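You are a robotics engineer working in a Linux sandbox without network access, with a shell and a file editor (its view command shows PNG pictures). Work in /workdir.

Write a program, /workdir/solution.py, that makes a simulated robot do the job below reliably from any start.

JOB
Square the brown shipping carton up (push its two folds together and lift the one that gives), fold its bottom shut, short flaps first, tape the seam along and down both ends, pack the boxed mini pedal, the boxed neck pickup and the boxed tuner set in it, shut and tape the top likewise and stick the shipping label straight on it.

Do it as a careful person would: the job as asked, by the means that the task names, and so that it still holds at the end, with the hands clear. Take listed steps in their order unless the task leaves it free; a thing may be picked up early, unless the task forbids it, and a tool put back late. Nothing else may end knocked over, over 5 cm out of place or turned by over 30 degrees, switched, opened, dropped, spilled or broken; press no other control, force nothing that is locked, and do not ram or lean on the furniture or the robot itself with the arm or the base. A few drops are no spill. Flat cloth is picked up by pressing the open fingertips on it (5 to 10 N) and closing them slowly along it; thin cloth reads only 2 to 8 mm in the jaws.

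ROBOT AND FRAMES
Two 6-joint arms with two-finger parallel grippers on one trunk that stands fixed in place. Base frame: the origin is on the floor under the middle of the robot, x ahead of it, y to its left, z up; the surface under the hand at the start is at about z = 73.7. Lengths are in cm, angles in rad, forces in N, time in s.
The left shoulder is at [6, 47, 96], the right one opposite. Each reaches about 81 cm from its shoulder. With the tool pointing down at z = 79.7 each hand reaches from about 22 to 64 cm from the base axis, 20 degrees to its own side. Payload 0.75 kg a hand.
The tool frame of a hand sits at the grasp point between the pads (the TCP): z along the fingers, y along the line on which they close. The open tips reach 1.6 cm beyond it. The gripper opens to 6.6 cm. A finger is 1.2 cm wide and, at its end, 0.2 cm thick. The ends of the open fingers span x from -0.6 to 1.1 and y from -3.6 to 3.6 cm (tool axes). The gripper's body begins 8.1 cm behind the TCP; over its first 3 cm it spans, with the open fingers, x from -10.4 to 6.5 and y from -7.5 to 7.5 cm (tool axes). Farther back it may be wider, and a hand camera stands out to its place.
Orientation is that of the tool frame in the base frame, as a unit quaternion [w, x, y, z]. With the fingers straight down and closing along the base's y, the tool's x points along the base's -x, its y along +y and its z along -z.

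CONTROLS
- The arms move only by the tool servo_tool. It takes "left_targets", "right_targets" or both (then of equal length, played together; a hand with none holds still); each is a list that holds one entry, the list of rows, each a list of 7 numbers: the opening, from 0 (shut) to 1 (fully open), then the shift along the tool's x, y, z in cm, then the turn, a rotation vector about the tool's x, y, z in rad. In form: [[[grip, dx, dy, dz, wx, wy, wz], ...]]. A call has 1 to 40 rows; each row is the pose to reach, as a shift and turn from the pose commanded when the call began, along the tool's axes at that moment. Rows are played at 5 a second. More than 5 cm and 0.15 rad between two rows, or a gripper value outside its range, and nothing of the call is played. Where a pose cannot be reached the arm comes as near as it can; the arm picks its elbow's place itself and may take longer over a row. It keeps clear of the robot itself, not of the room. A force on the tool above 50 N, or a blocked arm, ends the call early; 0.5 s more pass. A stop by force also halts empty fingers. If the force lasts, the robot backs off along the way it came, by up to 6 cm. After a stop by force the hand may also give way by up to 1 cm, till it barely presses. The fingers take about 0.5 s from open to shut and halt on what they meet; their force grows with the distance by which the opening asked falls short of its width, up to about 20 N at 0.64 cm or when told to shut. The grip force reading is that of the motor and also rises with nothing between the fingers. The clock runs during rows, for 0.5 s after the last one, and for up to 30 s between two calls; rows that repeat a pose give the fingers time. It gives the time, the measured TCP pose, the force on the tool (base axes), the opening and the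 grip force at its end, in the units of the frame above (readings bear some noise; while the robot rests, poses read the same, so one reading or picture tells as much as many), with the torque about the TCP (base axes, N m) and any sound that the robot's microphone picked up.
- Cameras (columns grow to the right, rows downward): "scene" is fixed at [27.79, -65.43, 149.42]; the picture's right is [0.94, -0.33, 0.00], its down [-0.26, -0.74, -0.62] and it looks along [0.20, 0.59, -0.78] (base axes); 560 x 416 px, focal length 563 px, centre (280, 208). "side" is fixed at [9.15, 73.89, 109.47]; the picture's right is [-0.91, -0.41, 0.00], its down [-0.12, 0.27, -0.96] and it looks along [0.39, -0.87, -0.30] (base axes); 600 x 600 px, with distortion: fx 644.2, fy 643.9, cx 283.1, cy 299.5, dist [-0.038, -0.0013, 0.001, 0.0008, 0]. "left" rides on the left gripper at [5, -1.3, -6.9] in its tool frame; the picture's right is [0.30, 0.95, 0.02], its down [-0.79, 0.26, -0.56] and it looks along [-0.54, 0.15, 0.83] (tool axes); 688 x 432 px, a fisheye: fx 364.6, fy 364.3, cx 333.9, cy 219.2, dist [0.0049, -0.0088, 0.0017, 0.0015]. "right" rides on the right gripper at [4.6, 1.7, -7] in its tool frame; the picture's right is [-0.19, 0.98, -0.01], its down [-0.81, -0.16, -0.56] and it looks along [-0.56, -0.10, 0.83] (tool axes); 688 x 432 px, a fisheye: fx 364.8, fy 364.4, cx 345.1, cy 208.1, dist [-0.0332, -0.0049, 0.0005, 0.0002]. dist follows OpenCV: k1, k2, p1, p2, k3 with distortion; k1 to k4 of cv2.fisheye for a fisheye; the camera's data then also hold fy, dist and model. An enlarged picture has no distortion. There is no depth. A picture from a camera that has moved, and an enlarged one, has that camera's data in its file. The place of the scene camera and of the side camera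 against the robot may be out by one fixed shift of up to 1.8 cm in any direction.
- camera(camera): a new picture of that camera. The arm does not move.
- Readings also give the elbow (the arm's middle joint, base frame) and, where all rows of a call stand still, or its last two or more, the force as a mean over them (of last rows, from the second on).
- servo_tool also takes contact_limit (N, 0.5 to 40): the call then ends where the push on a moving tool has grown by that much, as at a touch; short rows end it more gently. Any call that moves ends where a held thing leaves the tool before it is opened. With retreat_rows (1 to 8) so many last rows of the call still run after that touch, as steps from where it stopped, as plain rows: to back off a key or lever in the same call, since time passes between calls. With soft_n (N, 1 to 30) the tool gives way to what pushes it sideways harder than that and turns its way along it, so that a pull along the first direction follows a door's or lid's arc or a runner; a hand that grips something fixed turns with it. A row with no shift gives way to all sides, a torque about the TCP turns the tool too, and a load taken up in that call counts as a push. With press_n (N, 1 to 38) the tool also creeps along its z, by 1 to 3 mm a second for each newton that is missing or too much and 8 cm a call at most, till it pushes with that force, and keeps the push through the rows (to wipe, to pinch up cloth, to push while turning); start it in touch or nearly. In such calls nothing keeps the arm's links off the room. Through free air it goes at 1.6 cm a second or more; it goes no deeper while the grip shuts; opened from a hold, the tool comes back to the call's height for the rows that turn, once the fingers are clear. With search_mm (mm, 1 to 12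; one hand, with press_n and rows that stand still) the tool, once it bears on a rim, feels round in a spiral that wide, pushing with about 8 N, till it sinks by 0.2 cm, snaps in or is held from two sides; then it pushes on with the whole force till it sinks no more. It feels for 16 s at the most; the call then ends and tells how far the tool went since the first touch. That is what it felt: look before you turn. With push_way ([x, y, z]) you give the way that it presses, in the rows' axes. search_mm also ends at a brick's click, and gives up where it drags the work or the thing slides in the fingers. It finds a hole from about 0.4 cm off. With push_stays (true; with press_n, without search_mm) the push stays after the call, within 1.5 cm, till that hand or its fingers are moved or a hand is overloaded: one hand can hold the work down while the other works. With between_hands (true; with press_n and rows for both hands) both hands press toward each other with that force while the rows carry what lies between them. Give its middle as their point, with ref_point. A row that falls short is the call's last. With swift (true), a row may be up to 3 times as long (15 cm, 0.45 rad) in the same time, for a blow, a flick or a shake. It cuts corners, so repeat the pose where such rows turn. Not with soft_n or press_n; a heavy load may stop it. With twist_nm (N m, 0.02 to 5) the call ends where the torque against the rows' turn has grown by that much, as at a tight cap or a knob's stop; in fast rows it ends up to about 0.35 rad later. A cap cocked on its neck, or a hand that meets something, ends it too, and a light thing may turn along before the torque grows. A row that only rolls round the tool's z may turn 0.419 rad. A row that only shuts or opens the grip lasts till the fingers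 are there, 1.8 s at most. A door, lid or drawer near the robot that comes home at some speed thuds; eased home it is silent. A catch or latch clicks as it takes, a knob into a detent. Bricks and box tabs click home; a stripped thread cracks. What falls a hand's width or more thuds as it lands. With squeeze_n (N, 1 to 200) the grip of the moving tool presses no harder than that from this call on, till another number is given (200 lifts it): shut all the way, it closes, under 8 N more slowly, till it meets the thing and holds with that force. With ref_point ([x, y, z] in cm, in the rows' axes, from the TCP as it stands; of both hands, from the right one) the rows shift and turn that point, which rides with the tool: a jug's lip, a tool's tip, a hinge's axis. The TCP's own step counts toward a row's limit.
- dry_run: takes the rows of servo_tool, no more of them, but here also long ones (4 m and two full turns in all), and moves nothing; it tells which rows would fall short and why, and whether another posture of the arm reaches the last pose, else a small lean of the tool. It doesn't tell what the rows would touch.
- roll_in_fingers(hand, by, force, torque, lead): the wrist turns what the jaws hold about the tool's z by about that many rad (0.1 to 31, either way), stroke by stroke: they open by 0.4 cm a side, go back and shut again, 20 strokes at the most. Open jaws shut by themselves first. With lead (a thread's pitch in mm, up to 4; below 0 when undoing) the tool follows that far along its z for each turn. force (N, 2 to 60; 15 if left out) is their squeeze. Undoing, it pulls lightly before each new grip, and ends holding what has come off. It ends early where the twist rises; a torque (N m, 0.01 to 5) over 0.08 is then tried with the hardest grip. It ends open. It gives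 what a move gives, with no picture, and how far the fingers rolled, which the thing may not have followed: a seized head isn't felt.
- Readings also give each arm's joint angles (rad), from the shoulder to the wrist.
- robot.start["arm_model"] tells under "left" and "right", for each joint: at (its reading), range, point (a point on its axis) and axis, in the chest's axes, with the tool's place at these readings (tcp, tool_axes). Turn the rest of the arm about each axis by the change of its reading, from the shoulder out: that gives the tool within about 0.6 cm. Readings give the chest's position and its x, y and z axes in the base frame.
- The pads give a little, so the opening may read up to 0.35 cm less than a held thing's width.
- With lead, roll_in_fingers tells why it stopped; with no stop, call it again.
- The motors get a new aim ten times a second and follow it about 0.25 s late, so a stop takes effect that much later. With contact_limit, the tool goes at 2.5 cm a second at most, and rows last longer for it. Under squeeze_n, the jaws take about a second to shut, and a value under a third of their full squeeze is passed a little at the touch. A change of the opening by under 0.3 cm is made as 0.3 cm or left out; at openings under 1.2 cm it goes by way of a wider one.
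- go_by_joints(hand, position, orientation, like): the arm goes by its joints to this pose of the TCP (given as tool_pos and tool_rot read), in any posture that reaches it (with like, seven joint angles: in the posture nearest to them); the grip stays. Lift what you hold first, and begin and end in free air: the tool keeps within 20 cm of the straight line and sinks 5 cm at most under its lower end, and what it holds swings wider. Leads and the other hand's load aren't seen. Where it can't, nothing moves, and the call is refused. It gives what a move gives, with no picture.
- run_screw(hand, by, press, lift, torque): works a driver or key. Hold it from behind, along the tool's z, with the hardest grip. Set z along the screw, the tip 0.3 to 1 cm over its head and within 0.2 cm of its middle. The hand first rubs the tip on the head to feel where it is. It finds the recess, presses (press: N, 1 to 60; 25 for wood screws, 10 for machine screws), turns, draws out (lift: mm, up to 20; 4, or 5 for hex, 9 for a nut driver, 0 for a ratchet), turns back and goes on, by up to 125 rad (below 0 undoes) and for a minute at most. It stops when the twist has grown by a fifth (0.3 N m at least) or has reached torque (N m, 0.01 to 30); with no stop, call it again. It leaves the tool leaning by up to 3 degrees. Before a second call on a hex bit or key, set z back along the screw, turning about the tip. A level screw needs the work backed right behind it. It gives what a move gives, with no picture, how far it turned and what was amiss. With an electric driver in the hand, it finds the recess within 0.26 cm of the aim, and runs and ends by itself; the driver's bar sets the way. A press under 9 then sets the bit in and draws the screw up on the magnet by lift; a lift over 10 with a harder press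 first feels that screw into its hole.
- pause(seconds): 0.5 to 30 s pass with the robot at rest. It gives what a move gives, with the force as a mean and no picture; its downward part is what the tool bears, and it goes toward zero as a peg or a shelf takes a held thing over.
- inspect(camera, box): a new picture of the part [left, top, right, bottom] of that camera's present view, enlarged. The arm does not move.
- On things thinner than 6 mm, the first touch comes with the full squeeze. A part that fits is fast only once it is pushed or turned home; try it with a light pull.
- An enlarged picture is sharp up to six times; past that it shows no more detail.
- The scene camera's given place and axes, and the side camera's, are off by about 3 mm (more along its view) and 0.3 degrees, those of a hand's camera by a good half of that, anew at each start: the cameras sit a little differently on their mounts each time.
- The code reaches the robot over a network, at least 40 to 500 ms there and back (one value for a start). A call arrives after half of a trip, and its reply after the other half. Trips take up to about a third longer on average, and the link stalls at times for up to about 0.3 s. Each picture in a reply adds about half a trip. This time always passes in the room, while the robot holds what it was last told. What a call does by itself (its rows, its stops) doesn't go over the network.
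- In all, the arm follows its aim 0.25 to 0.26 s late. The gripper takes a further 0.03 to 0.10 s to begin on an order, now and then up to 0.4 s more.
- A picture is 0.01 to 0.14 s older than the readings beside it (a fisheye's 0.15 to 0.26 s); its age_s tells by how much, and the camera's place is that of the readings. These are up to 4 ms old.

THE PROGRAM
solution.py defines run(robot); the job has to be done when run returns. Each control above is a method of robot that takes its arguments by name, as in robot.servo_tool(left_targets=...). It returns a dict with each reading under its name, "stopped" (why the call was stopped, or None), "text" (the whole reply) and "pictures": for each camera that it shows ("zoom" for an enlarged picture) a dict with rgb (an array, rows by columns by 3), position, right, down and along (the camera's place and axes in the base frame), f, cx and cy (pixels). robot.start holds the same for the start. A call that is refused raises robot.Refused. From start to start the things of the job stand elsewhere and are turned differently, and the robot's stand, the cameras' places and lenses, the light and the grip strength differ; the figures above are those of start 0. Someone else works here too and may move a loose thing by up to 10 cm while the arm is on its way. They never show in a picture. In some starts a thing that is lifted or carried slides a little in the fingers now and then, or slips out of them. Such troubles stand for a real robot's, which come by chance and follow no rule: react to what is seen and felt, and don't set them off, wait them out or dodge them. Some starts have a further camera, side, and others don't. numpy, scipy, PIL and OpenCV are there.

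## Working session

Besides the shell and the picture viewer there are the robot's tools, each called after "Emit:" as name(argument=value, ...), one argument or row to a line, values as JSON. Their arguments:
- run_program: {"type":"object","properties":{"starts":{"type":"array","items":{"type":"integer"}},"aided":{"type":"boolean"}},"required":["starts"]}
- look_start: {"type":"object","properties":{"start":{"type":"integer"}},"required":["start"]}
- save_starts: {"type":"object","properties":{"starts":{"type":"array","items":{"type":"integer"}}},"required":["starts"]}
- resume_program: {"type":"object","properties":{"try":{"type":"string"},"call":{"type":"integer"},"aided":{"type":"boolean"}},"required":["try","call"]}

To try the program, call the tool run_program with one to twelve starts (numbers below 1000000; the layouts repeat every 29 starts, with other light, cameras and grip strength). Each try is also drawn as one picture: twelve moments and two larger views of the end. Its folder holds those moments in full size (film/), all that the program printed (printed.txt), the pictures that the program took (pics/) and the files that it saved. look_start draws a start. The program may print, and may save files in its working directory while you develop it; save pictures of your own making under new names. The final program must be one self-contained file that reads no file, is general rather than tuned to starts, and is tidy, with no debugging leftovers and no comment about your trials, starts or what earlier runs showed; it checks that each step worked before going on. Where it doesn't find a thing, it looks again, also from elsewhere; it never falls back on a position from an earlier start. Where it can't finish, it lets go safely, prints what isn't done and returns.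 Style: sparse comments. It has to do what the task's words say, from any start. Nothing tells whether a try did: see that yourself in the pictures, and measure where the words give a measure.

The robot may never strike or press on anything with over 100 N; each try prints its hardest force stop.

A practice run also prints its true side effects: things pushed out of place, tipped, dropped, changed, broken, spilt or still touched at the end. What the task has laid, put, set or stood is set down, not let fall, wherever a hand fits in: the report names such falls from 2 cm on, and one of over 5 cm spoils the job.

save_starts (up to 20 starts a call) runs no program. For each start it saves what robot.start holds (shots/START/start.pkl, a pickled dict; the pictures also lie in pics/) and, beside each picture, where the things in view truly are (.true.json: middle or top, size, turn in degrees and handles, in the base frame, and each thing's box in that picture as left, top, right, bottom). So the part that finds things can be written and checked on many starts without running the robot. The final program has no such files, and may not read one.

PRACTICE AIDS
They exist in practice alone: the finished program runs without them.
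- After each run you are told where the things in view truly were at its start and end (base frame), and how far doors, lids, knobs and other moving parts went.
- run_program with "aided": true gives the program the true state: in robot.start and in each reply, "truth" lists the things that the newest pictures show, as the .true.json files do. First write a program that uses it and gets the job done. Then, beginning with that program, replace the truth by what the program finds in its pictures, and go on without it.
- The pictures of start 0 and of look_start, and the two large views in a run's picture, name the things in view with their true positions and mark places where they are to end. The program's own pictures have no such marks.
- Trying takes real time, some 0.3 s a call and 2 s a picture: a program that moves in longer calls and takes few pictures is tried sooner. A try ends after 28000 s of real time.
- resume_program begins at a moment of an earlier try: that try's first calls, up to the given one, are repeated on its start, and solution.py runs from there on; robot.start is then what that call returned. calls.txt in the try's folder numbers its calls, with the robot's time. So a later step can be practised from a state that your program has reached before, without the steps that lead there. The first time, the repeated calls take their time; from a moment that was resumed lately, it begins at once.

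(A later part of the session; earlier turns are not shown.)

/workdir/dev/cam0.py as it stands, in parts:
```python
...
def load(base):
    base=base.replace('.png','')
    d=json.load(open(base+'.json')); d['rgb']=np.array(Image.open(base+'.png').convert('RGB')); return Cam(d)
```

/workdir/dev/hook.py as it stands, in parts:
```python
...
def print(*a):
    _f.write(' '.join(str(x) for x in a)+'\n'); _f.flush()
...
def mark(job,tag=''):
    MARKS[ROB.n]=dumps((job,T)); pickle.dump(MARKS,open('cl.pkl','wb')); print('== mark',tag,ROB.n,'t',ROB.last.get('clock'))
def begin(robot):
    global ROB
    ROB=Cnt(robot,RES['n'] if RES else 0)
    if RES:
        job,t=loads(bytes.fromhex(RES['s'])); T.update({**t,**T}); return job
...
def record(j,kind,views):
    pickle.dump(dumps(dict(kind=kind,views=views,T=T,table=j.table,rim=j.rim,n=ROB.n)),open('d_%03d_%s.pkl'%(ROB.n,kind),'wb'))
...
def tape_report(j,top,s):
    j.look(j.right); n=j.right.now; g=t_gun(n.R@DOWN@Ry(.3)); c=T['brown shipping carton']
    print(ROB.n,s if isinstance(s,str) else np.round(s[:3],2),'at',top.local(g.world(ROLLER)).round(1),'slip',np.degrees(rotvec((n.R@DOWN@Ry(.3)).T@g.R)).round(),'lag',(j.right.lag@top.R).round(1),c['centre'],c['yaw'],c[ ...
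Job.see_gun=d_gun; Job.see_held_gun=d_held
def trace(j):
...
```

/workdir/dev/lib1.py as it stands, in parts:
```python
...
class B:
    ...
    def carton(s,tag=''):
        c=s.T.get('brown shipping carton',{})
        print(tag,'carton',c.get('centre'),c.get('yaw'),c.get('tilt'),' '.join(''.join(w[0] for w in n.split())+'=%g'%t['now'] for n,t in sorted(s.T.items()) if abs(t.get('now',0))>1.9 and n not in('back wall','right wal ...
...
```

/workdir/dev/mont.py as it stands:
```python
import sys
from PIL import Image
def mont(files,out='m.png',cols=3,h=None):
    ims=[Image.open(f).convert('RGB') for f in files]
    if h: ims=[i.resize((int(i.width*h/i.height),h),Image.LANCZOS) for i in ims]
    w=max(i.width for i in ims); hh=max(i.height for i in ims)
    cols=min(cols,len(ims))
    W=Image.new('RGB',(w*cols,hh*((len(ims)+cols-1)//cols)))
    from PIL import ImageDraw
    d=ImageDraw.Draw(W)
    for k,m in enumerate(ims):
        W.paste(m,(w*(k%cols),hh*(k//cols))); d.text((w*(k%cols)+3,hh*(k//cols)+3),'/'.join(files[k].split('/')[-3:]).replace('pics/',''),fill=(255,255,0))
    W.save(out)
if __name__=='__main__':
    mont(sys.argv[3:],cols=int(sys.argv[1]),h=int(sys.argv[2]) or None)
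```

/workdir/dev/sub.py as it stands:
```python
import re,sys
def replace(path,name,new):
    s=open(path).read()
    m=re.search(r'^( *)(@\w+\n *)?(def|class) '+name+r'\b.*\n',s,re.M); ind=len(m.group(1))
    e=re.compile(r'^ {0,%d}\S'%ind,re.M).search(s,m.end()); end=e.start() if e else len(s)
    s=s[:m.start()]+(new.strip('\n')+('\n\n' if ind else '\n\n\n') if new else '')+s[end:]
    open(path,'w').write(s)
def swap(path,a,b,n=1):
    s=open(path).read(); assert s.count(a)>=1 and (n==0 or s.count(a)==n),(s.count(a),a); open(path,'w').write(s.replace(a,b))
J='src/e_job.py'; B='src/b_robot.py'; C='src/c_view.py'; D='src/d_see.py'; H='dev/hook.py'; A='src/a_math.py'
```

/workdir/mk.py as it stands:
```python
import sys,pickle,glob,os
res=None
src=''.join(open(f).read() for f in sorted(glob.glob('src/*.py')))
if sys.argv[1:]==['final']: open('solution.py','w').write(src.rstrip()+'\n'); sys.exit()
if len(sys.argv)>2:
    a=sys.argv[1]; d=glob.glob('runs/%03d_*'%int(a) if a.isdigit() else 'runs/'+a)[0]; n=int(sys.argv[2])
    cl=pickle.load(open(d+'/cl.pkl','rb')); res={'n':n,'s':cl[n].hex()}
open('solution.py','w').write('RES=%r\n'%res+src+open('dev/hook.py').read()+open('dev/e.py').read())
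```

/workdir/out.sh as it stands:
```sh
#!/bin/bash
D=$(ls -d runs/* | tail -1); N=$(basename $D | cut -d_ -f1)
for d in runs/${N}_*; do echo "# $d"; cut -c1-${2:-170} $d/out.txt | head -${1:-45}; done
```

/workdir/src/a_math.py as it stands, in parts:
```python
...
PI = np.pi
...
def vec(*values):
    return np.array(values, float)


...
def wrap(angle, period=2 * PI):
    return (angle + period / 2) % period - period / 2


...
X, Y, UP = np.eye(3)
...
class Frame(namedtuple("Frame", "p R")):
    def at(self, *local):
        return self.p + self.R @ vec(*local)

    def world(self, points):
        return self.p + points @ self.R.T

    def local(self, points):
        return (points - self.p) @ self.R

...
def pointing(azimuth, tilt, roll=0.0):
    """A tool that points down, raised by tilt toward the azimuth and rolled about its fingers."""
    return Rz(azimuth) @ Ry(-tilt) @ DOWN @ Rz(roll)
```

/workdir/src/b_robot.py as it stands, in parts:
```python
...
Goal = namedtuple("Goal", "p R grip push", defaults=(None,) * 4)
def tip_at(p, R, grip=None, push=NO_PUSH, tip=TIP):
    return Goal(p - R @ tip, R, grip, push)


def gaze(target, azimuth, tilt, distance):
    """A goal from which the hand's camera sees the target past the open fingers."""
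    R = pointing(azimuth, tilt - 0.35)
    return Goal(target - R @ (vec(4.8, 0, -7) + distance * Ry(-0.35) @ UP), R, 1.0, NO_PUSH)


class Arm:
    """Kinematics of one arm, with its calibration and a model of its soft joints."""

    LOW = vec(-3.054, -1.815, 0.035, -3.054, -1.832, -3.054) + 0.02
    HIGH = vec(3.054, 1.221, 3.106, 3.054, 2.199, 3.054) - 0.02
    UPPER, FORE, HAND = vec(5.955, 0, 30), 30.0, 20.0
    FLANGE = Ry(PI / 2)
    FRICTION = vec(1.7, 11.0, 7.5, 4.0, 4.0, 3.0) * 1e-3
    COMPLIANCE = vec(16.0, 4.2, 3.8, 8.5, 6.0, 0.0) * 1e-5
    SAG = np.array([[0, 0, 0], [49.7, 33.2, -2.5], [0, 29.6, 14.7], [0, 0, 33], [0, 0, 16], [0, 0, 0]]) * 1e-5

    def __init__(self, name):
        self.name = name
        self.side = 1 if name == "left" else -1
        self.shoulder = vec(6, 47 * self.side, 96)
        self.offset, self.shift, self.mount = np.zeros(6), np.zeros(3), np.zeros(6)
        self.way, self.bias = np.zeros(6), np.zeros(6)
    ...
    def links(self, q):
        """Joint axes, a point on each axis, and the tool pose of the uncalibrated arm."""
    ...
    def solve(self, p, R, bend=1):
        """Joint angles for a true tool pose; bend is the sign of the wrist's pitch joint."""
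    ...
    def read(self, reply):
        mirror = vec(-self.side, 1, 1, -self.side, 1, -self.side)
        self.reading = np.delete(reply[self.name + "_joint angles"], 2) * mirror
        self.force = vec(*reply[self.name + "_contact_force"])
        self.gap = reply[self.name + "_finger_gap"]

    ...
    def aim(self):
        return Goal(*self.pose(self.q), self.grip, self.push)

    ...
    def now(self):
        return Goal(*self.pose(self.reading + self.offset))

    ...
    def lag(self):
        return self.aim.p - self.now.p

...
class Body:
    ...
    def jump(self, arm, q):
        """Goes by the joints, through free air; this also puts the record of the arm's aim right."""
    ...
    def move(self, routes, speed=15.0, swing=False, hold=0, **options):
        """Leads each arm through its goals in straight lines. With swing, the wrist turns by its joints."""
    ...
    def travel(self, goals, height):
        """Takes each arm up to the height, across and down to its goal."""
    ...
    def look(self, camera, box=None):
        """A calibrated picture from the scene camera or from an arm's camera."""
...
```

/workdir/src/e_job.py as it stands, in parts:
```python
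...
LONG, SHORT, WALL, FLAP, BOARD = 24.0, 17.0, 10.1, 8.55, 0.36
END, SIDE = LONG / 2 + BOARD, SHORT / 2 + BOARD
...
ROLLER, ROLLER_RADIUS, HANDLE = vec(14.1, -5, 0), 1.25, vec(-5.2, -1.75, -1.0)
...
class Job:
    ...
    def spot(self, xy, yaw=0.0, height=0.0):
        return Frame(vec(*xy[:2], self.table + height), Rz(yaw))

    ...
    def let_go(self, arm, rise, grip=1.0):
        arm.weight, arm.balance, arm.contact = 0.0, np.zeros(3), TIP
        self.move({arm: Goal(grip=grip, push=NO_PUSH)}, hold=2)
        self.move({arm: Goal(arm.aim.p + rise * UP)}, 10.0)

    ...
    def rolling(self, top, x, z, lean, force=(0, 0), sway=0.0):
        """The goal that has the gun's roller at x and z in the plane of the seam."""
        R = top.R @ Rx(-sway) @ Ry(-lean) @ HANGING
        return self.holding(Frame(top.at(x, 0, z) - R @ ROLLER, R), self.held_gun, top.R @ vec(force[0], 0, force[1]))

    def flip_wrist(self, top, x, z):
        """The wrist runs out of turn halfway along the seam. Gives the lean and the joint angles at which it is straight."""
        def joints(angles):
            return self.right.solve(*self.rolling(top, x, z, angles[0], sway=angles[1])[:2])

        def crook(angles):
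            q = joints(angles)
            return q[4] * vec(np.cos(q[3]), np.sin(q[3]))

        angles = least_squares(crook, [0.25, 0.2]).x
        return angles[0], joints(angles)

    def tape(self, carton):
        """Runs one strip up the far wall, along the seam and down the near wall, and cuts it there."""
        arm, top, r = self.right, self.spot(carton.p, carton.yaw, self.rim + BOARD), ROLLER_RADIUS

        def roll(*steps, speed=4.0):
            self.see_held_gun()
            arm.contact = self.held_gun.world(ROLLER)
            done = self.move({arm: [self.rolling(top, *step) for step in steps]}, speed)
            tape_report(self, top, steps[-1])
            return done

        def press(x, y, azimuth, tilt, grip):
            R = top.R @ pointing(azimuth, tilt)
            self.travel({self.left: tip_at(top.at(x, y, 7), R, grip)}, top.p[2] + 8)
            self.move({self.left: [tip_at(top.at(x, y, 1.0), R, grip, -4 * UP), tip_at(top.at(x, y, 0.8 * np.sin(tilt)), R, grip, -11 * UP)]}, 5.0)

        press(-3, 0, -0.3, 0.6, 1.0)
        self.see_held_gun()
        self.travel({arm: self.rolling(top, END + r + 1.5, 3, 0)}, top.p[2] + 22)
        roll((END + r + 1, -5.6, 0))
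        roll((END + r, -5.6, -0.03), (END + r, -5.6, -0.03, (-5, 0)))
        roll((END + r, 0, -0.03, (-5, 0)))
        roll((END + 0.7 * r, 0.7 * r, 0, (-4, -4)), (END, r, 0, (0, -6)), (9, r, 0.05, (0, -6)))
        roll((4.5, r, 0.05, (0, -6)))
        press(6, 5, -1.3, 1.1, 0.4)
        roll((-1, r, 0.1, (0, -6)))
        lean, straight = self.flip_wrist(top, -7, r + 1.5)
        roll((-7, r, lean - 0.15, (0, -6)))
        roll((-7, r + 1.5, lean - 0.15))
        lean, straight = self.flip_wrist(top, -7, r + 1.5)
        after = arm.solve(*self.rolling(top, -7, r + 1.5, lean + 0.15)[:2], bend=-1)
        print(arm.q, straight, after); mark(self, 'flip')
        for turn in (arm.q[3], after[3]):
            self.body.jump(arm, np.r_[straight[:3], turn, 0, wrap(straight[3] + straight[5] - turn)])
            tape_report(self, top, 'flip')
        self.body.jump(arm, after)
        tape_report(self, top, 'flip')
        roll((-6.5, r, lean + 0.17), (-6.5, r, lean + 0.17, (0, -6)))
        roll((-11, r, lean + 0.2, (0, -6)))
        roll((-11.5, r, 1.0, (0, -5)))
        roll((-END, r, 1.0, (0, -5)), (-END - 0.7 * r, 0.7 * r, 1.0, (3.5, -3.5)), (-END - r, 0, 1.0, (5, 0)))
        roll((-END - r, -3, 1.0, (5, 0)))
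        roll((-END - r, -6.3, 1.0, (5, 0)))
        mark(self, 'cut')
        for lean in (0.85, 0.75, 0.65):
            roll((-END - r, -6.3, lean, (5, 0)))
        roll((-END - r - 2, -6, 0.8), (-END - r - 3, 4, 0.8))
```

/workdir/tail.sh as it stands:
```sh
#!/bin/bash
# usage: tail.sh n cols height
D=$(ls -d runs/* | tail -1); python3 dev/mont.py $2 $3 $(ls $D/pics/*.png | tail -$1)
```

Emit:
resume_program(
  try="057_start14",
  call=142,
  aided=true,
)

```text
start 14: the program ran to its end; ended at 439 s after 96 calls; force stops 0; side effects: ship box back bottom is still touched; ship gun is still touched; picture: runs/058_start14/film.png
truly, at the start (base frame, cm): brown shipping carton middle [44.8, -11.0, 74.2], turned -71.0 degrees; boxed mini pedal middle [30.3, 27.1, 76.1], turned 102.0 degrees; brown shipping carton inside top [40.6, -12.4, 82.8], turned -71.0 degrees; boxed neck pickup middle [41.3, 17.6, 75.8], turned -89.0 degrees; boxed tuner set middle [31.8, 7.5, 75.9], turned -101.0 degrees; shipping label middle [51.9, 20.9, 81.5], turned -85.0 degrees; brown shipping carton left bottom flap middle [35.2, -10.5, 74.9], turned to 0.0 degrees (shut 90.0, open 0.0); brown shipping carton front bottom flap middle [35.9, -14.0, 74.2], turned to 0.0 degrees (shut 90.0, open 0.0); brown shipping carton left wall middle [43.7, -7.7, 74.9], turned to 2.0 degrees (shut 90.0, open 0.0); brown shipping carton back bottom flap middle [41.3, -30.1, 75.2], turned to 0.0 degrees (shut 90.0, open 0.0); label feeder middle [54.5, 21.2, 77.7], turned -85.0 degrees; brown shipping carton back wall middle [50.2, -27.1, 75.2], turned to 178.0 degrees (shut 90.0, open 0.0); brown shipping carton left top flap middle [52.2, -4.8, 74.9], turned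 to 0.0 degrees (shut 90.0, open 0.0); brown shipping carton right bottom flap middle [42.8, -33.3, 74.5], turned to -0.0 degrees (shut 90.0, open 0.0); brown shipping carton front top flap middle [53.7, -8.0, 74.2], turned to 0.0 degrees (shut 90.0, open 0.0); power plug middle [38.9, 39.2, 74.6], turned -126.0 degrees
truly, at the end (base frame, cm): brown shipping carton middle [38.0, -14.9, 87.6], turned -15.0 degrees; boxed mini pedal middle [30.3, 27.1, 76.1], turned 102.0 degrees; brown shipping carton inside top [40.3, -6.5, 92.1], turned -15.0 degrees; boxed neck pickup middle [40.3, 26.1, 75.8], turned -90.0 degrees; boxed tuner set middle [40.4, 35.8, 76.4], turned 0.0 degrees; shipping label middle [51.9, 20.9, 81.5], turned -85.0 degrees; brown shipping carton back bottom flap middle [42.1, -2.4, 92.7], turned to 90.3 degrees (shut 90.0, open 0.0); brown shipping carton right bottom flap middle [48.3, -8.5, 92.3], turned to 90.0 degrees (shut 90.0, open 0.0); red tape gun middle [17.1, 0.3, 109.6], turned -12.0 degrees; brown shipping carton back wall middle [43.2, 1.7, 87.6], turned to 92.3 degrees (shut 90.0, open 0.0); brown shipping carton right wall middle [52.4, -9.7, 87.6], turned to 87.7 degrees (shut 90.0, open 0.0); brown shipping carton front bottom flap middle [39.2, -10.7, 92.7], turned to 90.1 degrees (shut 90.0, open 0.0); brown shipping carton left bottom flap middle [33.0, -4.7, 92.3], turned to 90.4 degrees (shut 90.0, open 0.0); brown shipping carton back top flap middle [43.2, 1.6, 78.3], turned to 1.5 degrees (shut 90.0, open 0.0); brown shipping carton right top flap middle [52.4, -9.8, 78.7], turned to 0.0 degrees (shut 90.0, open 0.0); brown shipping carton left wall middle [28.9, -3.4, 87.6], turned to 87.7 degrees (shut 90.0, open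 0.0)
truly, parts that move: brown shipping carton left bottom flap turns from 90 (shut) to 0 (open) degrees: 0 at the start, 0 to 152.1 on the way, 90.4 at the end; brown shipping carton front bottom flap turns from 90 (shut) to 0 (open) degrees: 0 at the start, -1.1 to 90.3 on the way, 90.1 at the end; brown shipping carton left wall turns from 90 (shut) to 0 (open) degrees: 2 at the start, 2 to 135 on the way, 87.7 at the end; brown shipping carton back bottom flap turns from 90 (shut) to 0 (open) degrees: 0 at the start, 0 to 90.3 on the way, 90.3 at the end; brown shipping carton back wall turns from 90 (shut) to 0 (open) degrees: 178 at the start, 45 to 178 on the way, 92.3 at the end; brown shipping carton left top flap turns from 90 (shut) to 0 (open) degrees: 0 at the start, 0 to 0 on the way, 0 at the end; brown shipping carton right bottom flap turns from 90 (shut) to 0 (open) degrees: -0 at the start, -0 to 150.3 on the way, 90 at the end; brown shipping carton front top flap turns from 90 (shut) to 0 (open) degrees: 0 at the start, -1 to 3.2 on the way, -1 at the end
```

```bash
cd /workdir && ./out.sh 70 190
```

```text
# runs/058_start14
half carton [38.0, -15.0, 87.6] -15.0 90 lbf=90 lw=88 rbf=89
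True
 carton [38.0, -15.1, 87.6] -15.0 90 bbf=46 fbf=51 ftf=2 lbf=90 lw=88 rbf=89
folded carton [38.0, -15.1, 87.6] -15.0 90 bbf=46 fbf=51 ftf=2 lbf=90 lw=88 rbf=89
== mark long 158 t 310.6
== mark gun 168 t 333.2
176 [14.61 -5.6   0.  ] at [14.5 -0.1 -5.3] slip [-5. 14. -1.] lag [ 0.  -0.1 -0.2] [38.1, -14.7, 87.6] -15.0 90 [90, 90] 
179 [13.61 -5.6  -0.03] at [13.6  1.  -6.5] slip [-0. 15. -1.] lag [ 0.6 -0.6  0.7] [38.1, -14.7, 87.6] -15.0 90 [90, 90] 
182 [13.61  0.   -0.03] at [13.1  0.4  0.4] slip [-4. 14. -0.] lag [ 1.2 -0.7 -0.6] [38.1, -14.7, 87.6] -15.0 90 [90, 90] 
185 [9.   1.25 0.05] at [13.5 -1.8 -0.7] slip [-2. 15.  3.] lag [-2.3  1.1  1.8] [38.1, -14.7, 87.6] -15.0 90 [90, 90] rip
  ! 187 ['heard: snap, rip']
188 [4.5  1.25 0.05] at [ 2.7 -0.6  1.1] slip [-5. 13. -1.] lag [ 0.  -0.2  0.3] [38.1, -14.7, 87.6] -15.0 90 [90, 90] snap, rip
194 [-1.    1.25  0.1 ] at [-1.   0.   1.2] slip [-4. 13. -2.] lag [-0.4 -0.   0.1] [38.0, -14.8, 87.6] -15.0 90 [90, 90] riprip
197 [-7.    1.25  0.2 ] at [-6.7  0.1  1.1] slip [-3. 13. -1.] lag [-0.3 -0.   0.2] [38.0, -14.8, 87.6] -15.0 90 [90, 90] rip, rip
200 [-7.    2.75  0.2 ] at [-7.4 -0.2  2.3] slip [-4. 13. -1.] lag [ 0.  -0.1  0.4] [38.0, -14.8, 87.6] -15.0 90 [90, 90] 
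[ 0.95 -0.07  1.69  0.33  0.49  2.5 ] [ 1.06 -0.29  2.1  -2.18  0.   -1.35] [ 1.23 -0.13  1.85  2.42 -0.37  0.18]
== mark flip 200 t 378.9
202 flip at [-7.2 -0.   2.5] slip [-3. 13. -1.] lag [ 0.  -0.2  0.1] [38.0, -14.8, 87.6] -15.0 90 [90, 90] 
204 flip at [-8.4 -0.8  1.5] slip [-5. 13. -2.] lag [0.2 0.  1. ] [38.0, -14.8, 87.6] -15.0 90 [90, 90] 
  REFUSED go_by_joints it found no way there; nothing moved
206 flip at [-8.3 -0.9  1.4] slip [-5. 13. -2.] lag [0.2 0.  1. ] [38.0, -14.8, 87.6] -15.0 90 [90, 90] 
211 [-6.5   1.25  0.55] at [-7.3  1.9  1.2] slip [-4. 13. -1.] lag [ 1.  -0.7  0.2] [38.0, -14.8, 87.6] -15.0 90 [90, 90] 
214 [-11.     1.25   0.58] at [-11.2   1.    1.1] slip [-4. 13. -1.] lag [ 0.7 -0.6  0.3] [38.0, -14.8, 87.6] -15.0 90 [90, 90] rip
217 [-11.5    1.25   1.  ] at [-12.    0.8   1. ] slip [-5. 13.  0.] lag [ 0.9 -0.5  0.6] [38.0, -14.9, 87.6] -15.0 90 [90, 90] 
220 [-13.61   0.     1.  ] at [-13.8   0.6  -1.6] slip [-4. 13. -0.] lag [-0.7 -0.6  0.8] [38.0, -14.9, 87.6] -15.0 90 [90, 90] 
223 [-13.61  -3.     1.  ] at [-13.8   0.5  -4.7] slip [-5. 13. -0.] lag [-0.7 -0.6  0.7] [38.0, -14.9, 87.6] -15.0 90 [90, 90] 
226 [-13.61  -6.3    1.  ] at [-13.7   0.2  -8. ] slip [-4. 13. -0.] lag [-0.7 -0.4  0.9] [38.0, -14.9, 87.6] -15.0 90 [90, 90] 
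== mark cut 226 t 424.0
229 [-13.61  -6.3    0.85] at [-13.8  -0.   -8. ] slip [-4. 13. -0.] lag [-0.7 -0.3  1.2] [38.0, -14.9, 87.6] -15.0 90 [90, 90] 
232 [-13.61  -6.3    0.75] at [-14.3   0.2  -7.6] slip [-5. 13. -0.] lag [-0.2 -0.3  0.8] [38.0, -14.9, 87.6] -15.0 90 [90, 90] 
235 [-13.61  -6.3    0.65] at [-14.9   0.5  -7.3] slip [-5. 13. -0.] lag [ 0.3 -0.3  0.5] [38.0, -14.9, 87.6] -15.0 90 [90, 90] 
238 [-16.61   4.     0.8 ] at [-18.6   1.4   2.9] slip [-5. 13. -1.] lag [ 1.1 -0.6  0.6] [38.0, -14.9, 87.6] -15.0 90 [90, 90] 
== mark tape 238 t 438.4
```

```bash
cd /workdir && D=runs/058_start14/pics; ls $D | tr '\n' ' ' | cut -c1-900; python3 dev/mont.py 3 330 $D/167_right.png $D/177_right.png $D/183_right.png $D/189_right.png $D/192_right.png $D/198_right.png $D/218_right.png $D/227_right.png $D/238_right.png 2>&1 | tail -1
```

```text
178_left.json 178_left.png 179_right.json 179_right.png 180_scene.json 180_scene.png 190_left.json 190_left.png 191_right.json 191_right.png 192_scene.json 192_scene.png 195_right.json 195_right.png 196_scene.json 196_scene.png 201_right.json 201_right.png 206_right.json 206_right.png 209_right.json 209_right.png 211_right.json 211_right.png 212_right.json 212_right.png 214_right.json 214_right.png 215_right.json 215_right.png 218_right.json 218_right.png 219_right.json 219_right.png 221_right.json 221_right.png 222_right.json 222_right.png 224_right.json 224_right.png 228_right.json 228_right.png 231_right.json 231_right.png 232_right.json 232_right.png 234_right.json 234_right.png 235_right.json 235_right.png 237_right.json 237_right.png 239_right.json 239_right.png 241_right.json 241_right.png 243_right.json 243_right.png 244_right.json 244_right.png 249_right.json 249_right.png 250_r
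FileNotFoundError: [Errno 2] No such file or directory: 'runs/058_start14/pics/167_right.png'
```

```bash
cd /workdir && D=runs/058_start14/pics; python3 dev/mont.py 3 330 $D/195_right.png $D/201_right.png $D/211_right.png $D/218_right.png $D/228_right.png $D/235_right.png $(ls $D/*.png | tail -13 | head -1) $(ls $D/*.png | tail -7 | head -1) $(ls $D/*.png | tail -1); ls runs/058_start14/film
```

```text
00_102s.png
01_118s.png
02_144s.png
03_165s.png
04_195s.png
05_221s.png
06_262s.png
07_288s.png
08_312s.png
09_335s.png
10_397s.png
11_439s.png
```

View /workdir/m.png

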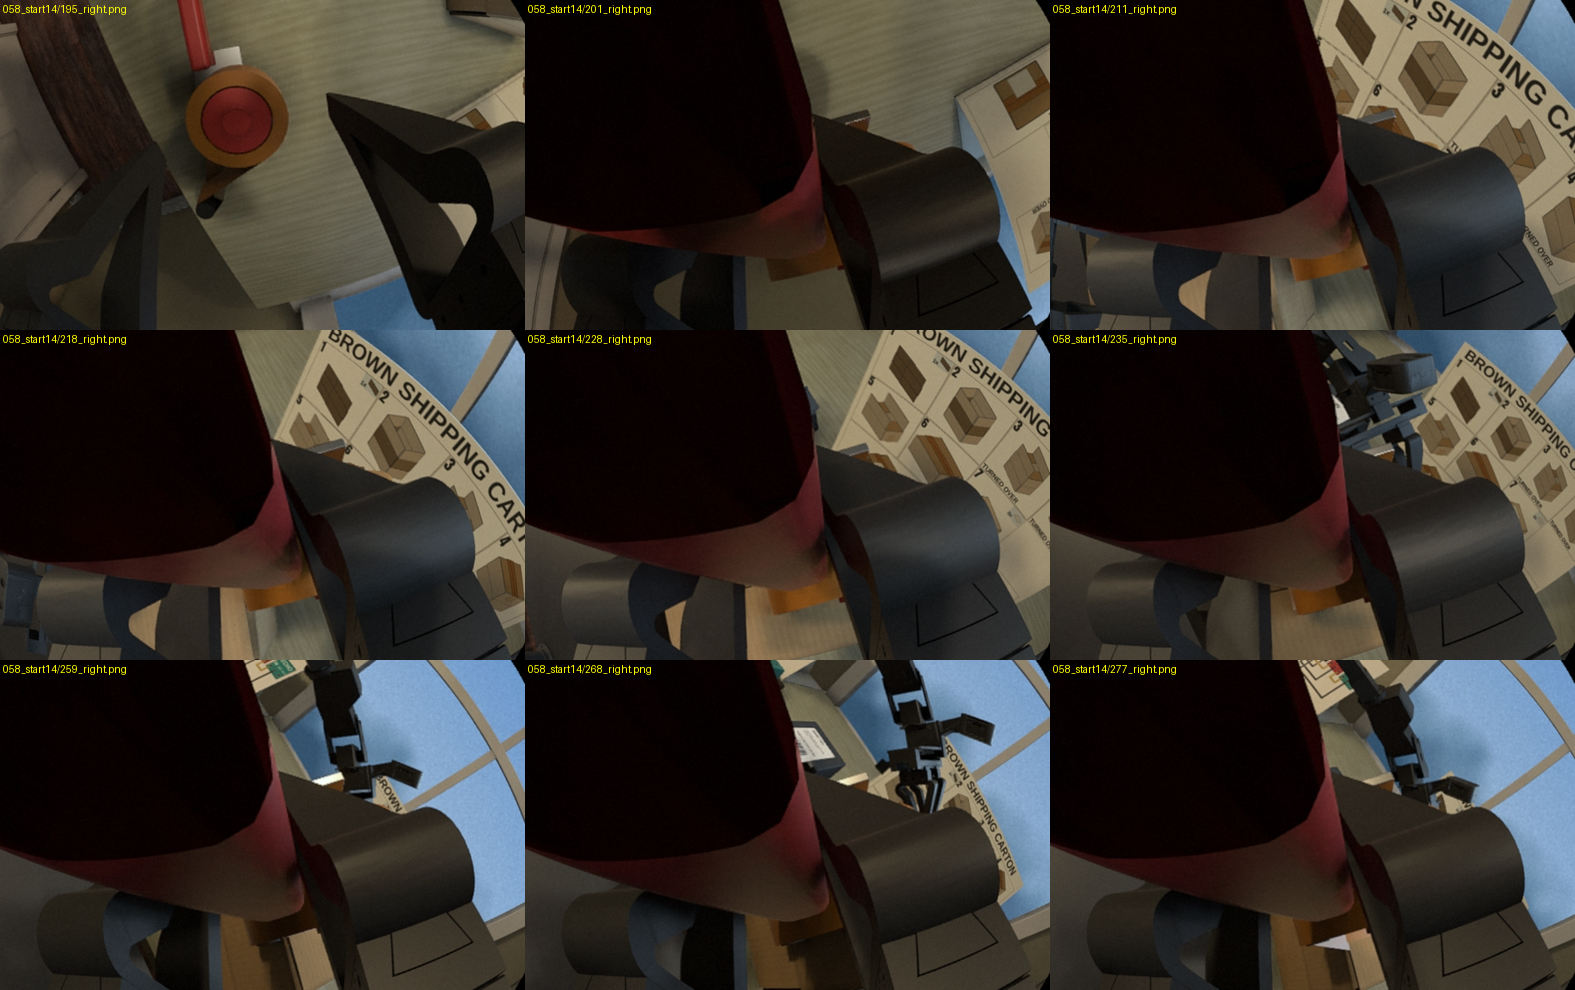

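```bash
cd /workdir && python3 - <<'E'
exec(open('dev/sub.py').read())
swap(B,'8.5, 6.0, 0.0) * 1e-5','8.5, 6.0, 80.0) * 1e-5')
replace(J,'flip_wrist','''
    def straight_wrist(self, top, x):
        """The lean and the sway of the gun, with its roller at x, at which the wrist is straight."""
        def crook(angles):
            q = self.right.solve(*self.rolling(top, x, ROLLER_RADIUS, angles[0], sway=angles[1])[:2])
            return q[4] * vec(np.cos(q[3]), np.sin(q[3]))

        return least_squares(crook, [0.25, 0.0]).x
''')
replace(J,'tape','''
    def tape(self, carton):
        """Runs one strip up the far wall, along the seam and down the near wall, and cuts it there."""
        arm, top, r = self.right, self.spot(carton.p, carton.yaw, self.rim + BOARD), ROLLER_RADIUS
        trim = np.zeros(3)

        def goal(*step):
            return self.rolling(top._replace(p=top.world(trim)), *step)

        def roll(*steps, speed=4.0):
            self.move({arm: [goal(*step) for step in steps]}, speed)
            x, z = steps[-1][:2]
            error = vec(x, 0, z) - top.local(arm.now.p + arm.now.R @ arm.contact)
            trim[:] = np.clip(trim + 0.8 * error, -1.5, 1.5) * (0, 1, z < 0)
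            tape_report(self, top, steps[-1])

        def press(x, y, azimuth, tilt, grip):
            R = top.R @ pointing(azimuth, tilt)
            self.travel({self.left: tip_at(top.at(x, y, 7), R, grip)}, top.p[2] + 8)
            self.move({self.left: [tip_at(top.at(x, y, 1.0), R, grip, -4 * UP),
                                   tip_at(top.at(x, y, 0.8 * np.sin(tilt)), R, grip, -11 * UP)]}, 5.0)

        self.see_held_gun()
        arm.contact, arm.balance = self.held_gun.world(ROLLER), self.held_gun.at(2, 0, 0)
        press(-3, 0, -0.3, 0.6, 1.0)
        self.travel({arm: goal(END + r + 1.5, 3, 0)}, top.p[2] + 22)
        roll((END + r + 1, -5.6, 0))
        roll((END + r, -5.6, -0.03), (END + r, -5.6, -0.03, (-3, 0)))
        roll((END + r, -5.6, -0.03, (-7, 0)))
        roll((END + r, -3, -0.03, (-7, 1)))
        roll((END + r, -0.2, -0.03, (-7, 1)))
        roll((END + 0.7, 1.1, 0, (-3, 0)), (END - 0.3, r, 0, (-2, -1)))
        roll((END - 1, r, 0, (-2, -7)), (9, r, 0.05, (-1, -7)))
        roll((4.5, r, 0.05, (-1, -7)))
        press(6, 5, -1.3, 1.1, 0.4)
        lean, sway = self.straight_wrist(top, -7)
        roll((-1, r, 0.1, (-1, -7)))
        roll((-7, r, lean - 0.3, (-1, -7)))
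        mark(self, 'flip')
        roll((-7, r + 0.6, lean - 0.25, (0, 0), sway), (-7, r + 0.6, lean - 0.15, (0, 0), sway))
        after = arm.solve(*goal(-7, r + 0.6, lean + 0.15, (0, 0), sway)[:2], bend=-1)
        print(lean, sway, arm.q, after)
        self.body.jump(arm, after)
        print(arm.reading + arm.offset); tape_report(self, top, 'flip')
        roll((-7, r + 0.6, lean + 0.25, (0, 0), sway), (-6.5, r + 0.6, lean + 0.3))
        roll((-6.5, r, lean + 0.3, (0, -7)), (-11, r, lean + 0.3, (-1, -7)))
        roll((-11.5, r, 1.0, (0, -5)))
        roll((-END, r, 1.0, (0, -6)), (-END - 0.7 * r, 0.7 * r, 1.0, (2, -4)), (-END - r, -0.3, 1.0, (4, -1)))
        roll((-END - r, -0.5, 1.0, (7, -1)), (-END - r, -3, 1.0, (7, -1)))
        roll((-END - r, -6.3, 1.0, (7, -1)))
        mark(self, 'cut')
        for lean in (0.85, 0.75, 0.65):
            roll((-END - r, -6.3, lean, (7, 0)))
        roll((-END - r - 2, -6, 0.8), (-END - r - 3, 4, 0.8))
''')
swap(H,"""'lag',(j.right.lag@top.R).round(1)""","""'read',top.local(n.p+n.R@j.right.contact).round(1),'dq',(100*(j.right.q-j.right.reading-j.right.offset)).round().astype(int)""")
swap(H,"""Job.see_gun=d_gun""","""LOG=[]; _cmd=Arm.command
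def logcmd(j):
    a=j.right; r=ROB.last; ax,pt,p,R=a.links(a.reading); b=Arm('right'); q=b.solve(*a.sent,bend=a.bend)
    LOG.append((q-a.reading,np.cross(ax,p-pt)@vec(*r['right_contact_force'])+ax@vec(*r['right_moment'])*100)); pickle.dump(LOG,open('log.pkl','wb'))
Job.see_gun=d_gun""")
swap(H,"""    j.look(j.right); n=j.right.now; g=t_gun""","""    logcmd(j); record(j,'tape',[j.look(j.left),j.look(j.right)]); n=j.right.now; g=t_gun""")
E
cat > dev/e.py <<'E'
def run(robot):
  try:
    j=begin(robot); c=j.carton
    j.tape(j.spot(c.p,wrap(c.yaw,PI))); mark(j,'tape')
    j.let_go(j.left,12); j.move({j.right:Goal(j.right.aim.p+vec(0,-8,10))}); print(j.body.heard); j.look('scene')
    j.travel({j.left:gaze(vec(32,-4,j.table+17),-.9,.8,25)},100); j.look(j.left)
    j.travel({j.left:gaze(vec(50,-8,j.table+17),-2.1,1.1,35)},100); j.look(j.left)
  except Exception: print(traceback.format_exc()[-300:])
E
python3 mk.py 058_start14 168
```

```text
(no output)
```

Emit:
resume_program(
  try="058_start14",
  call=168,
  aided=true,
)

```text
start 14: the program ran to its end; ended at 436 s after 80 calls; force stops 0; side effects: ship box left is still touched; ship gun is still touched; picture: runs/059_start14/film.png
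truly, at the start (base frame, cm): brown shipping carton middle [44.8, -11.0, 74.2], turned -71.0 degrees; boxed mini pedal middle [30.3, 27.1, 76.1], turned 102.0 degrees; brown shipping carton inside top [40.6, -12.4, 82.8], turned -71.0 degrees; boxed neck pickup middle [41.3, 17.6, 75.8], turned -89.0 degrees; boxed tuner set middle [31.8, 7.5, 75.9], turned -101.0 degrees; shipping label middle [51.9, 20.9, 81.5], turned -85.0 degrees; brown shipping carton left bottom flap middle [35.2, -10.5, 74.9], turned to 0.0 degrees (shut 90.0, open 0.0); brown shipping carton front bottom flap middle [35.9, -14.0, 74.2], turned to 0.0 degrees (shut 90.0, open 0.0); brown shipping carton left wall middle [43.7, -7.7, 74.9], turned to 2.0 degrees (shut 90.0, open 0.0); brown shipping carton back bottom flap middle [41.3, -30.1, 75.2], turned to 0.0 degrees (shut 90.0, open 0.0); label feeder middle [54.5, 21.2, 77.7], turned -85.0 degrees; brown shipping carton back wall middle [50.2, -27.1, 75.2], turned to 178.0 degrees (shut 90.0, open 0.0); brown shipping carton left top flap middle [52.2, -4.8, 74.9], turned to 0.0 degrees (shut 90.0, open 0.0); brown shipping carton right bottom flap middle [42.8, -33.3, 74.5], turned to -0.0 degrees (shut 90.0, open 0.0); brown shipping carton front top flap middle [53.7, -8.0, 74.2], turned to 0.0 degrees (shut 90.0, open 0.0); power plug middle [38.9, 39.2, 74.6], turned -126.0 degrees
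truly, at the end (base frame, cm): brown shipping carton middle [29.5, -10.9, 87.6], turned -10.0 degrees; boxed mini pedal middle [30.3, 27.1, 76.1], turned 102.0 degrees; brown shipping carton inside top [31.0, -2.4, 92.1], turned -10.0 degrees; boxed neck pickup middle [40.3, 26.1, 75.8], turned -90.0 degrees; boxed tuner set middle [40.4, 35.8, 76.4], turned 0.0 degrees; shipping label middle [51.9, 20.9, 81.5], turned -85.0 degrees; red tape gun middle [18.2, -9.2, 118.1], turned -23.0 degrees; brown shipping carton left bottom flap middle [23.4, -1.1, 92.3], turned to 90.3 degrees (shut 90.0, open 0.0); brown shipping carton back bottom flap middle [32.0, 1.9, 92.7], turned to 90.2 degrees (shut 90.0, open 0.0); brown shipping carton front bottom flap middle [30.3, -6.7, 92.7], turned to 90.2 degrees (shut 90.0, open 0.0); brown shipping carton back wall middle [32.8, 6.2, 87.6], turned to 90.9 degrees (shut 90.0, open 0.0); brown shipping carton left wall middle [19.1, -0.2, 87.6], turned to 89.1 degrees (shut 90.0, open 0.0); brown shipping carton right bottom flap middle [38.9, -3.7, 92.3], turned to 90.0 degrees (shut 90.0, open 0.0); brown shipping carton right wall middle [43.1, -4.5, 87.6], turned to 89.1 degrees (shut 90.0, open 0.0); brown shipping carton left top flap middle [19.1, -0.2, 78.7], turned to 0.0 degrees (shut 90.0, open 0.0); brown shipping carton back top flap middle [32.8, 6.1, 78.3], turned to 1.2 degrees (shut 90.0, open 0.0)
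truly, parts that move: brown shipping carton left bottom flap turns from 90 (shut) to 0 (open) degrees: 0 at the start, 0 to 90.4 on the way, 90.3 at the end; brown shipping carton front bottom flap turns from 90 (shut) to 0 (open) degrees: 0 at the start, -0.8 to 90.3 on the way, 90.2 at the end; brown shipping carton left wall turns from 90 (shut) to 0 (open) degrees: 2 at the start, 2 to 89.1 on the way, 89.1 at the end; brown shipping carton back bottom flap turns from 90 (shut) to 0 (open) degrees: 0 at the start, 0 to 90.3 on the way, 90.2 at the end; brown shipping carton back wall turns from 90 (shut) to 0 (open) degrees: 178 at the start, 90.9 to 178 on the way, 90.9 at the end; brown shipping carton left top flap turns from 90 (shut) to 0 (open) degrees: 0 at the start, 0 to 0 on the way, 0 at the end; brown shipping carton right bottom flap turns from 90 (shut) to 0 (open) degrees: -0 at the start, -0 to 90 on the way, 90 at the end; brown shipping carton front top flap turns from 90 (shut) to 0 (open) degrees: 0 at the start, -0.9 to 3.2 on the way, -0.8 at the end
```

```bash
cd /workdir && ./out.sh 70 200; ./tail.sh 3 3 400; python3 - <<'E'
import pickle,numpy as np,glob
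L=np.array(pickle.load(open(sorted(glob.glob('runs/*/log.pkl'))[-1],'rb')))
for k in range(6): print(k,np.polyfit(-L[:,1,k],L[:,0,k],1)*[1e5,1e3],np.corrcoef(-L[:,1,k],L[:,0,k])[0,1].round(2),L[:,1,k].std().round())
E
```

```text
# runs/059_start14
176 [14.61 -5.6   0.  ] at [14.7  0.3 -6.2] slip [-5. 14. -1.] read [14.6  0.1 -6.1] dq [ 0 -2  1  0 -1  0] [38.1, -14.7, 87.6] -15.0 90 [90, 90] 
179 [13.61 -5.6  -0.03] at [13.5  0.1 -5.9] slip [-4. 14. -1.] read [13.4 -0.2 -5.9] dq [ 0 -1  1  1 -1 -1] [38.1, -14.7, 87.6] -15.0 90 [90, 90] 
182 [13.61 -5.6  -0.03] at [13.6  0.7 -6. ] slip [-4. 14.  3.] read [12.1  0.7 -5.6] dq [-2 -1  0  1 -1 -2] [38.1, -14.7, 87.6] -15.0 90 [90, 90] 
185 [13.61 -3.   -0.03] at [13.6  0.4 -3.5] slip [-5. 14.  4.] read [12.1  0.3 -3.1] dq [-3 -2  1  1  0 -2] [38.1, -14.7, 87.6] -15.0 90 [90, 90] rip
188 [13.61 -0.2  -0.03] at [13.6  0.5 -0.3] slip [-2. 15.  3.] read [12.   0.1  0. ] dq [-3 -1  0  1  0 -3] [38.1, -14.7, 87.6] -15.0 90 [90, 90] rip
191 [12.06  1.25  0.  ] at [12.5 -0.2  0.9] slip [-4. 15.  3.] read [11.2 -0.4  1.3] dq [-1 -2  1  1 -1 -3] [38.1, -14.7, 87.6] -15.0 90 [90, 90] rip
194 [9.   1.25 0.05] at [13.4 -2.1 -0.9] slip [-5. 15.  3.] read [12.  -2.4 -0.7] dq [ 3 -3  0  2  0  7] [38.1, -14.7, 87.6] -15.0 90 [90, 90] 
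197 [4.5  1.25 0.05] at [13.6 -1.2 -0.5] slip [-4. 15. 10.] read [ 9.8 -1.2 -0.6] dq [ 5 -3  0  3  0 13] [38.1, -14.7, 87.6] -15.0 90 [90, 90] 
203 [-1.    1.25  0.1 ] at [ 3.9  0.2 -0.8] slip [-5. 15.  4.] read [ 2.2  0.1 -0.5] dq [ 3 -3  0  2  0  9] [29.4, -11.2, 87.6] -12.0 90 [90, 90] 
206 [-7.    1.25  0.  ] at [ 3.8  0.2 -0.6] slip [-4. 17. 12.] read [-1.  -0.5 -0.4] dq [ 6 -3  0  3  1 14] [29.4, -11.2, 87.6] -12.0 90 [90, 90] 
== mark flip 206 t 381.9
209 [-7.    1.85  0.15] at [-6.6 -0.6  1.3] slip [-7.  7.  0.] read [-6.8  1.7  2.1] dq [ 1  0  1 -4 -1  4] [29.4, -11.2, 87.6] -12.0 90 [90, 90] rip
0.3004193479586236 -0.21480543000262314 [ 0.9  -0.17  1.96  1.13  0.21  1.8 ] [ 1.18 -0.25  2.13  1.26 -0.23  1.49]
[ 1.18 -0.25  2.12  1.24 -0.22  1.51]
212 flip at [-6.8 -1.9  1.3] slip [-7.  8.  0.] read [-7.   0.4  2.2] dq [ 0  0  1  1  0 -2] [29.4, -11.2, 87.6] -12.0 90 [90, 90] 
215 [-6.5   1.85  0.6 ] at [-6.5 -2.   1.5] slip [-5.  8.  0.] read [-6.8  0.2  1.7] dq [ 0  0  0  1  0 -2] [29.4, -11.2, 87.6] -12.0 90 [90, 90] 
218 [-11.     1.25   0.6 ] at [-10.2  -2.1   1.2] slip [-4.  8.  1.] read [-10.8  -0.    1.1] dq [ 0 -1  0  0  0  1] [29.4, -11.2, 87.6] -12.0 90 [90, 90] 
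221 [-11.5    1.25   1.  ] at [-10.9  -2.2   1.1] slip [-5.  8.  2.] read [-11.5   0.    0.9] dq [ 0  0  0  0 -1 -1] [29.4, -11.2, 87.6] -12.0 90 [90, 90] 
224 [-13.61  -0.3    1.  ] at [-11.2  -2.6   1. ] slip [-5.  8.  1.] read [-11.7  -0.4   0.9] dq [3 0 0 1 0 5] [29.4, -11.2, 87.6] -12.0 90 [90, 90] 
227 [-13.61  -3.     1.  ] at [-8.5 -2.8  1.1] slip [-5.  7.  4.] read [-9.3 -0.3  0. ] dq [ 5  1  1  3  1 19] [29.4, -11.2, 87.6] -12.0 90 [90, 90] 
230 [-13.61  -6.3    1.  ] at [-7.  -3.1  1.2] slip [-5.  6. 14.] read [-9.1 -0.2 -3.3] dq [ 4  1  0  2  2 22] [29.4, -11.2, 87.6] -12.0 90 [90, 90] 
== mark cut 230 t 410.0
233 [-13.61  -6.3    0.85] at [-5.6 -2.8  1. ] slip [-5.  6. 14.] read [-8.4  0.1 -3.2] dq [ 4  1  1  3  2 22] [29.4, -11.2, 87.6] -12.0 90 [90, 90] 
236 [-13.61  -6.3    0.75] at [-4.6 -2.9  1.2] slip [-5.  5. 15.] read [-7.9  0.2 -3.1] dq [ 5  2  1  4  2 22] [29.4, -11.2, 87.6] -12.0 90 [90, 90] 
239 [-13.61  -6.3    0.65] at [-3.5 -3.2  1.2] slip [-6.  5. 15.] read [-7.3 -0.  -3. ] dq [ 4  2  1  5  2 24] [29.4, -11.2, 87.6] -12.0 90 [90, 90] 
  ! 240 ['heard: snap']
242 [-16.61   4.     0.8 ] at [-16.6  -1.6   1.5] slip [-4.  8. -1.] read [-16.7   0.5   2. ] dq [ 0 -1  0  0  0 -1] [29.4, -11.2, 87.6] -12.0 90 [90, 90] snap
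== mark tape 242 t 424.2

  CLIP 248 left 10.1 [-0.36  0.97  0.31 -0.79  1.89  1.49]
^^^^^^^^^^^^^^^^^^^^^^^^^^^^^^^^^^^
  File "solution.py", line 294, in move
    qs = {a: [a.between(here[a], there[a], u, swing) for u in us] for a in routes}
              ~~~~~~~~~^^^^^^^^^^^^^^^^^^^^^^^^^^^^^
  File "solution.py", line 932, in between
    assert d<7
           ^^^
AssertionError

0 [8.17561014 2.91435672] 0.87 235.0
1 [  6.05821801 -16.88816076] 0.91 312.0
2 [ 3.66508343 -6.79953331] 0.95 252.0
3 [10.07097646  1.72287495] 0.69 112.0
4 [-0.22679888 -0.70508612] -0.04 146.0
5 [98.77209022  1.373206  ] 0.97 61.0
```

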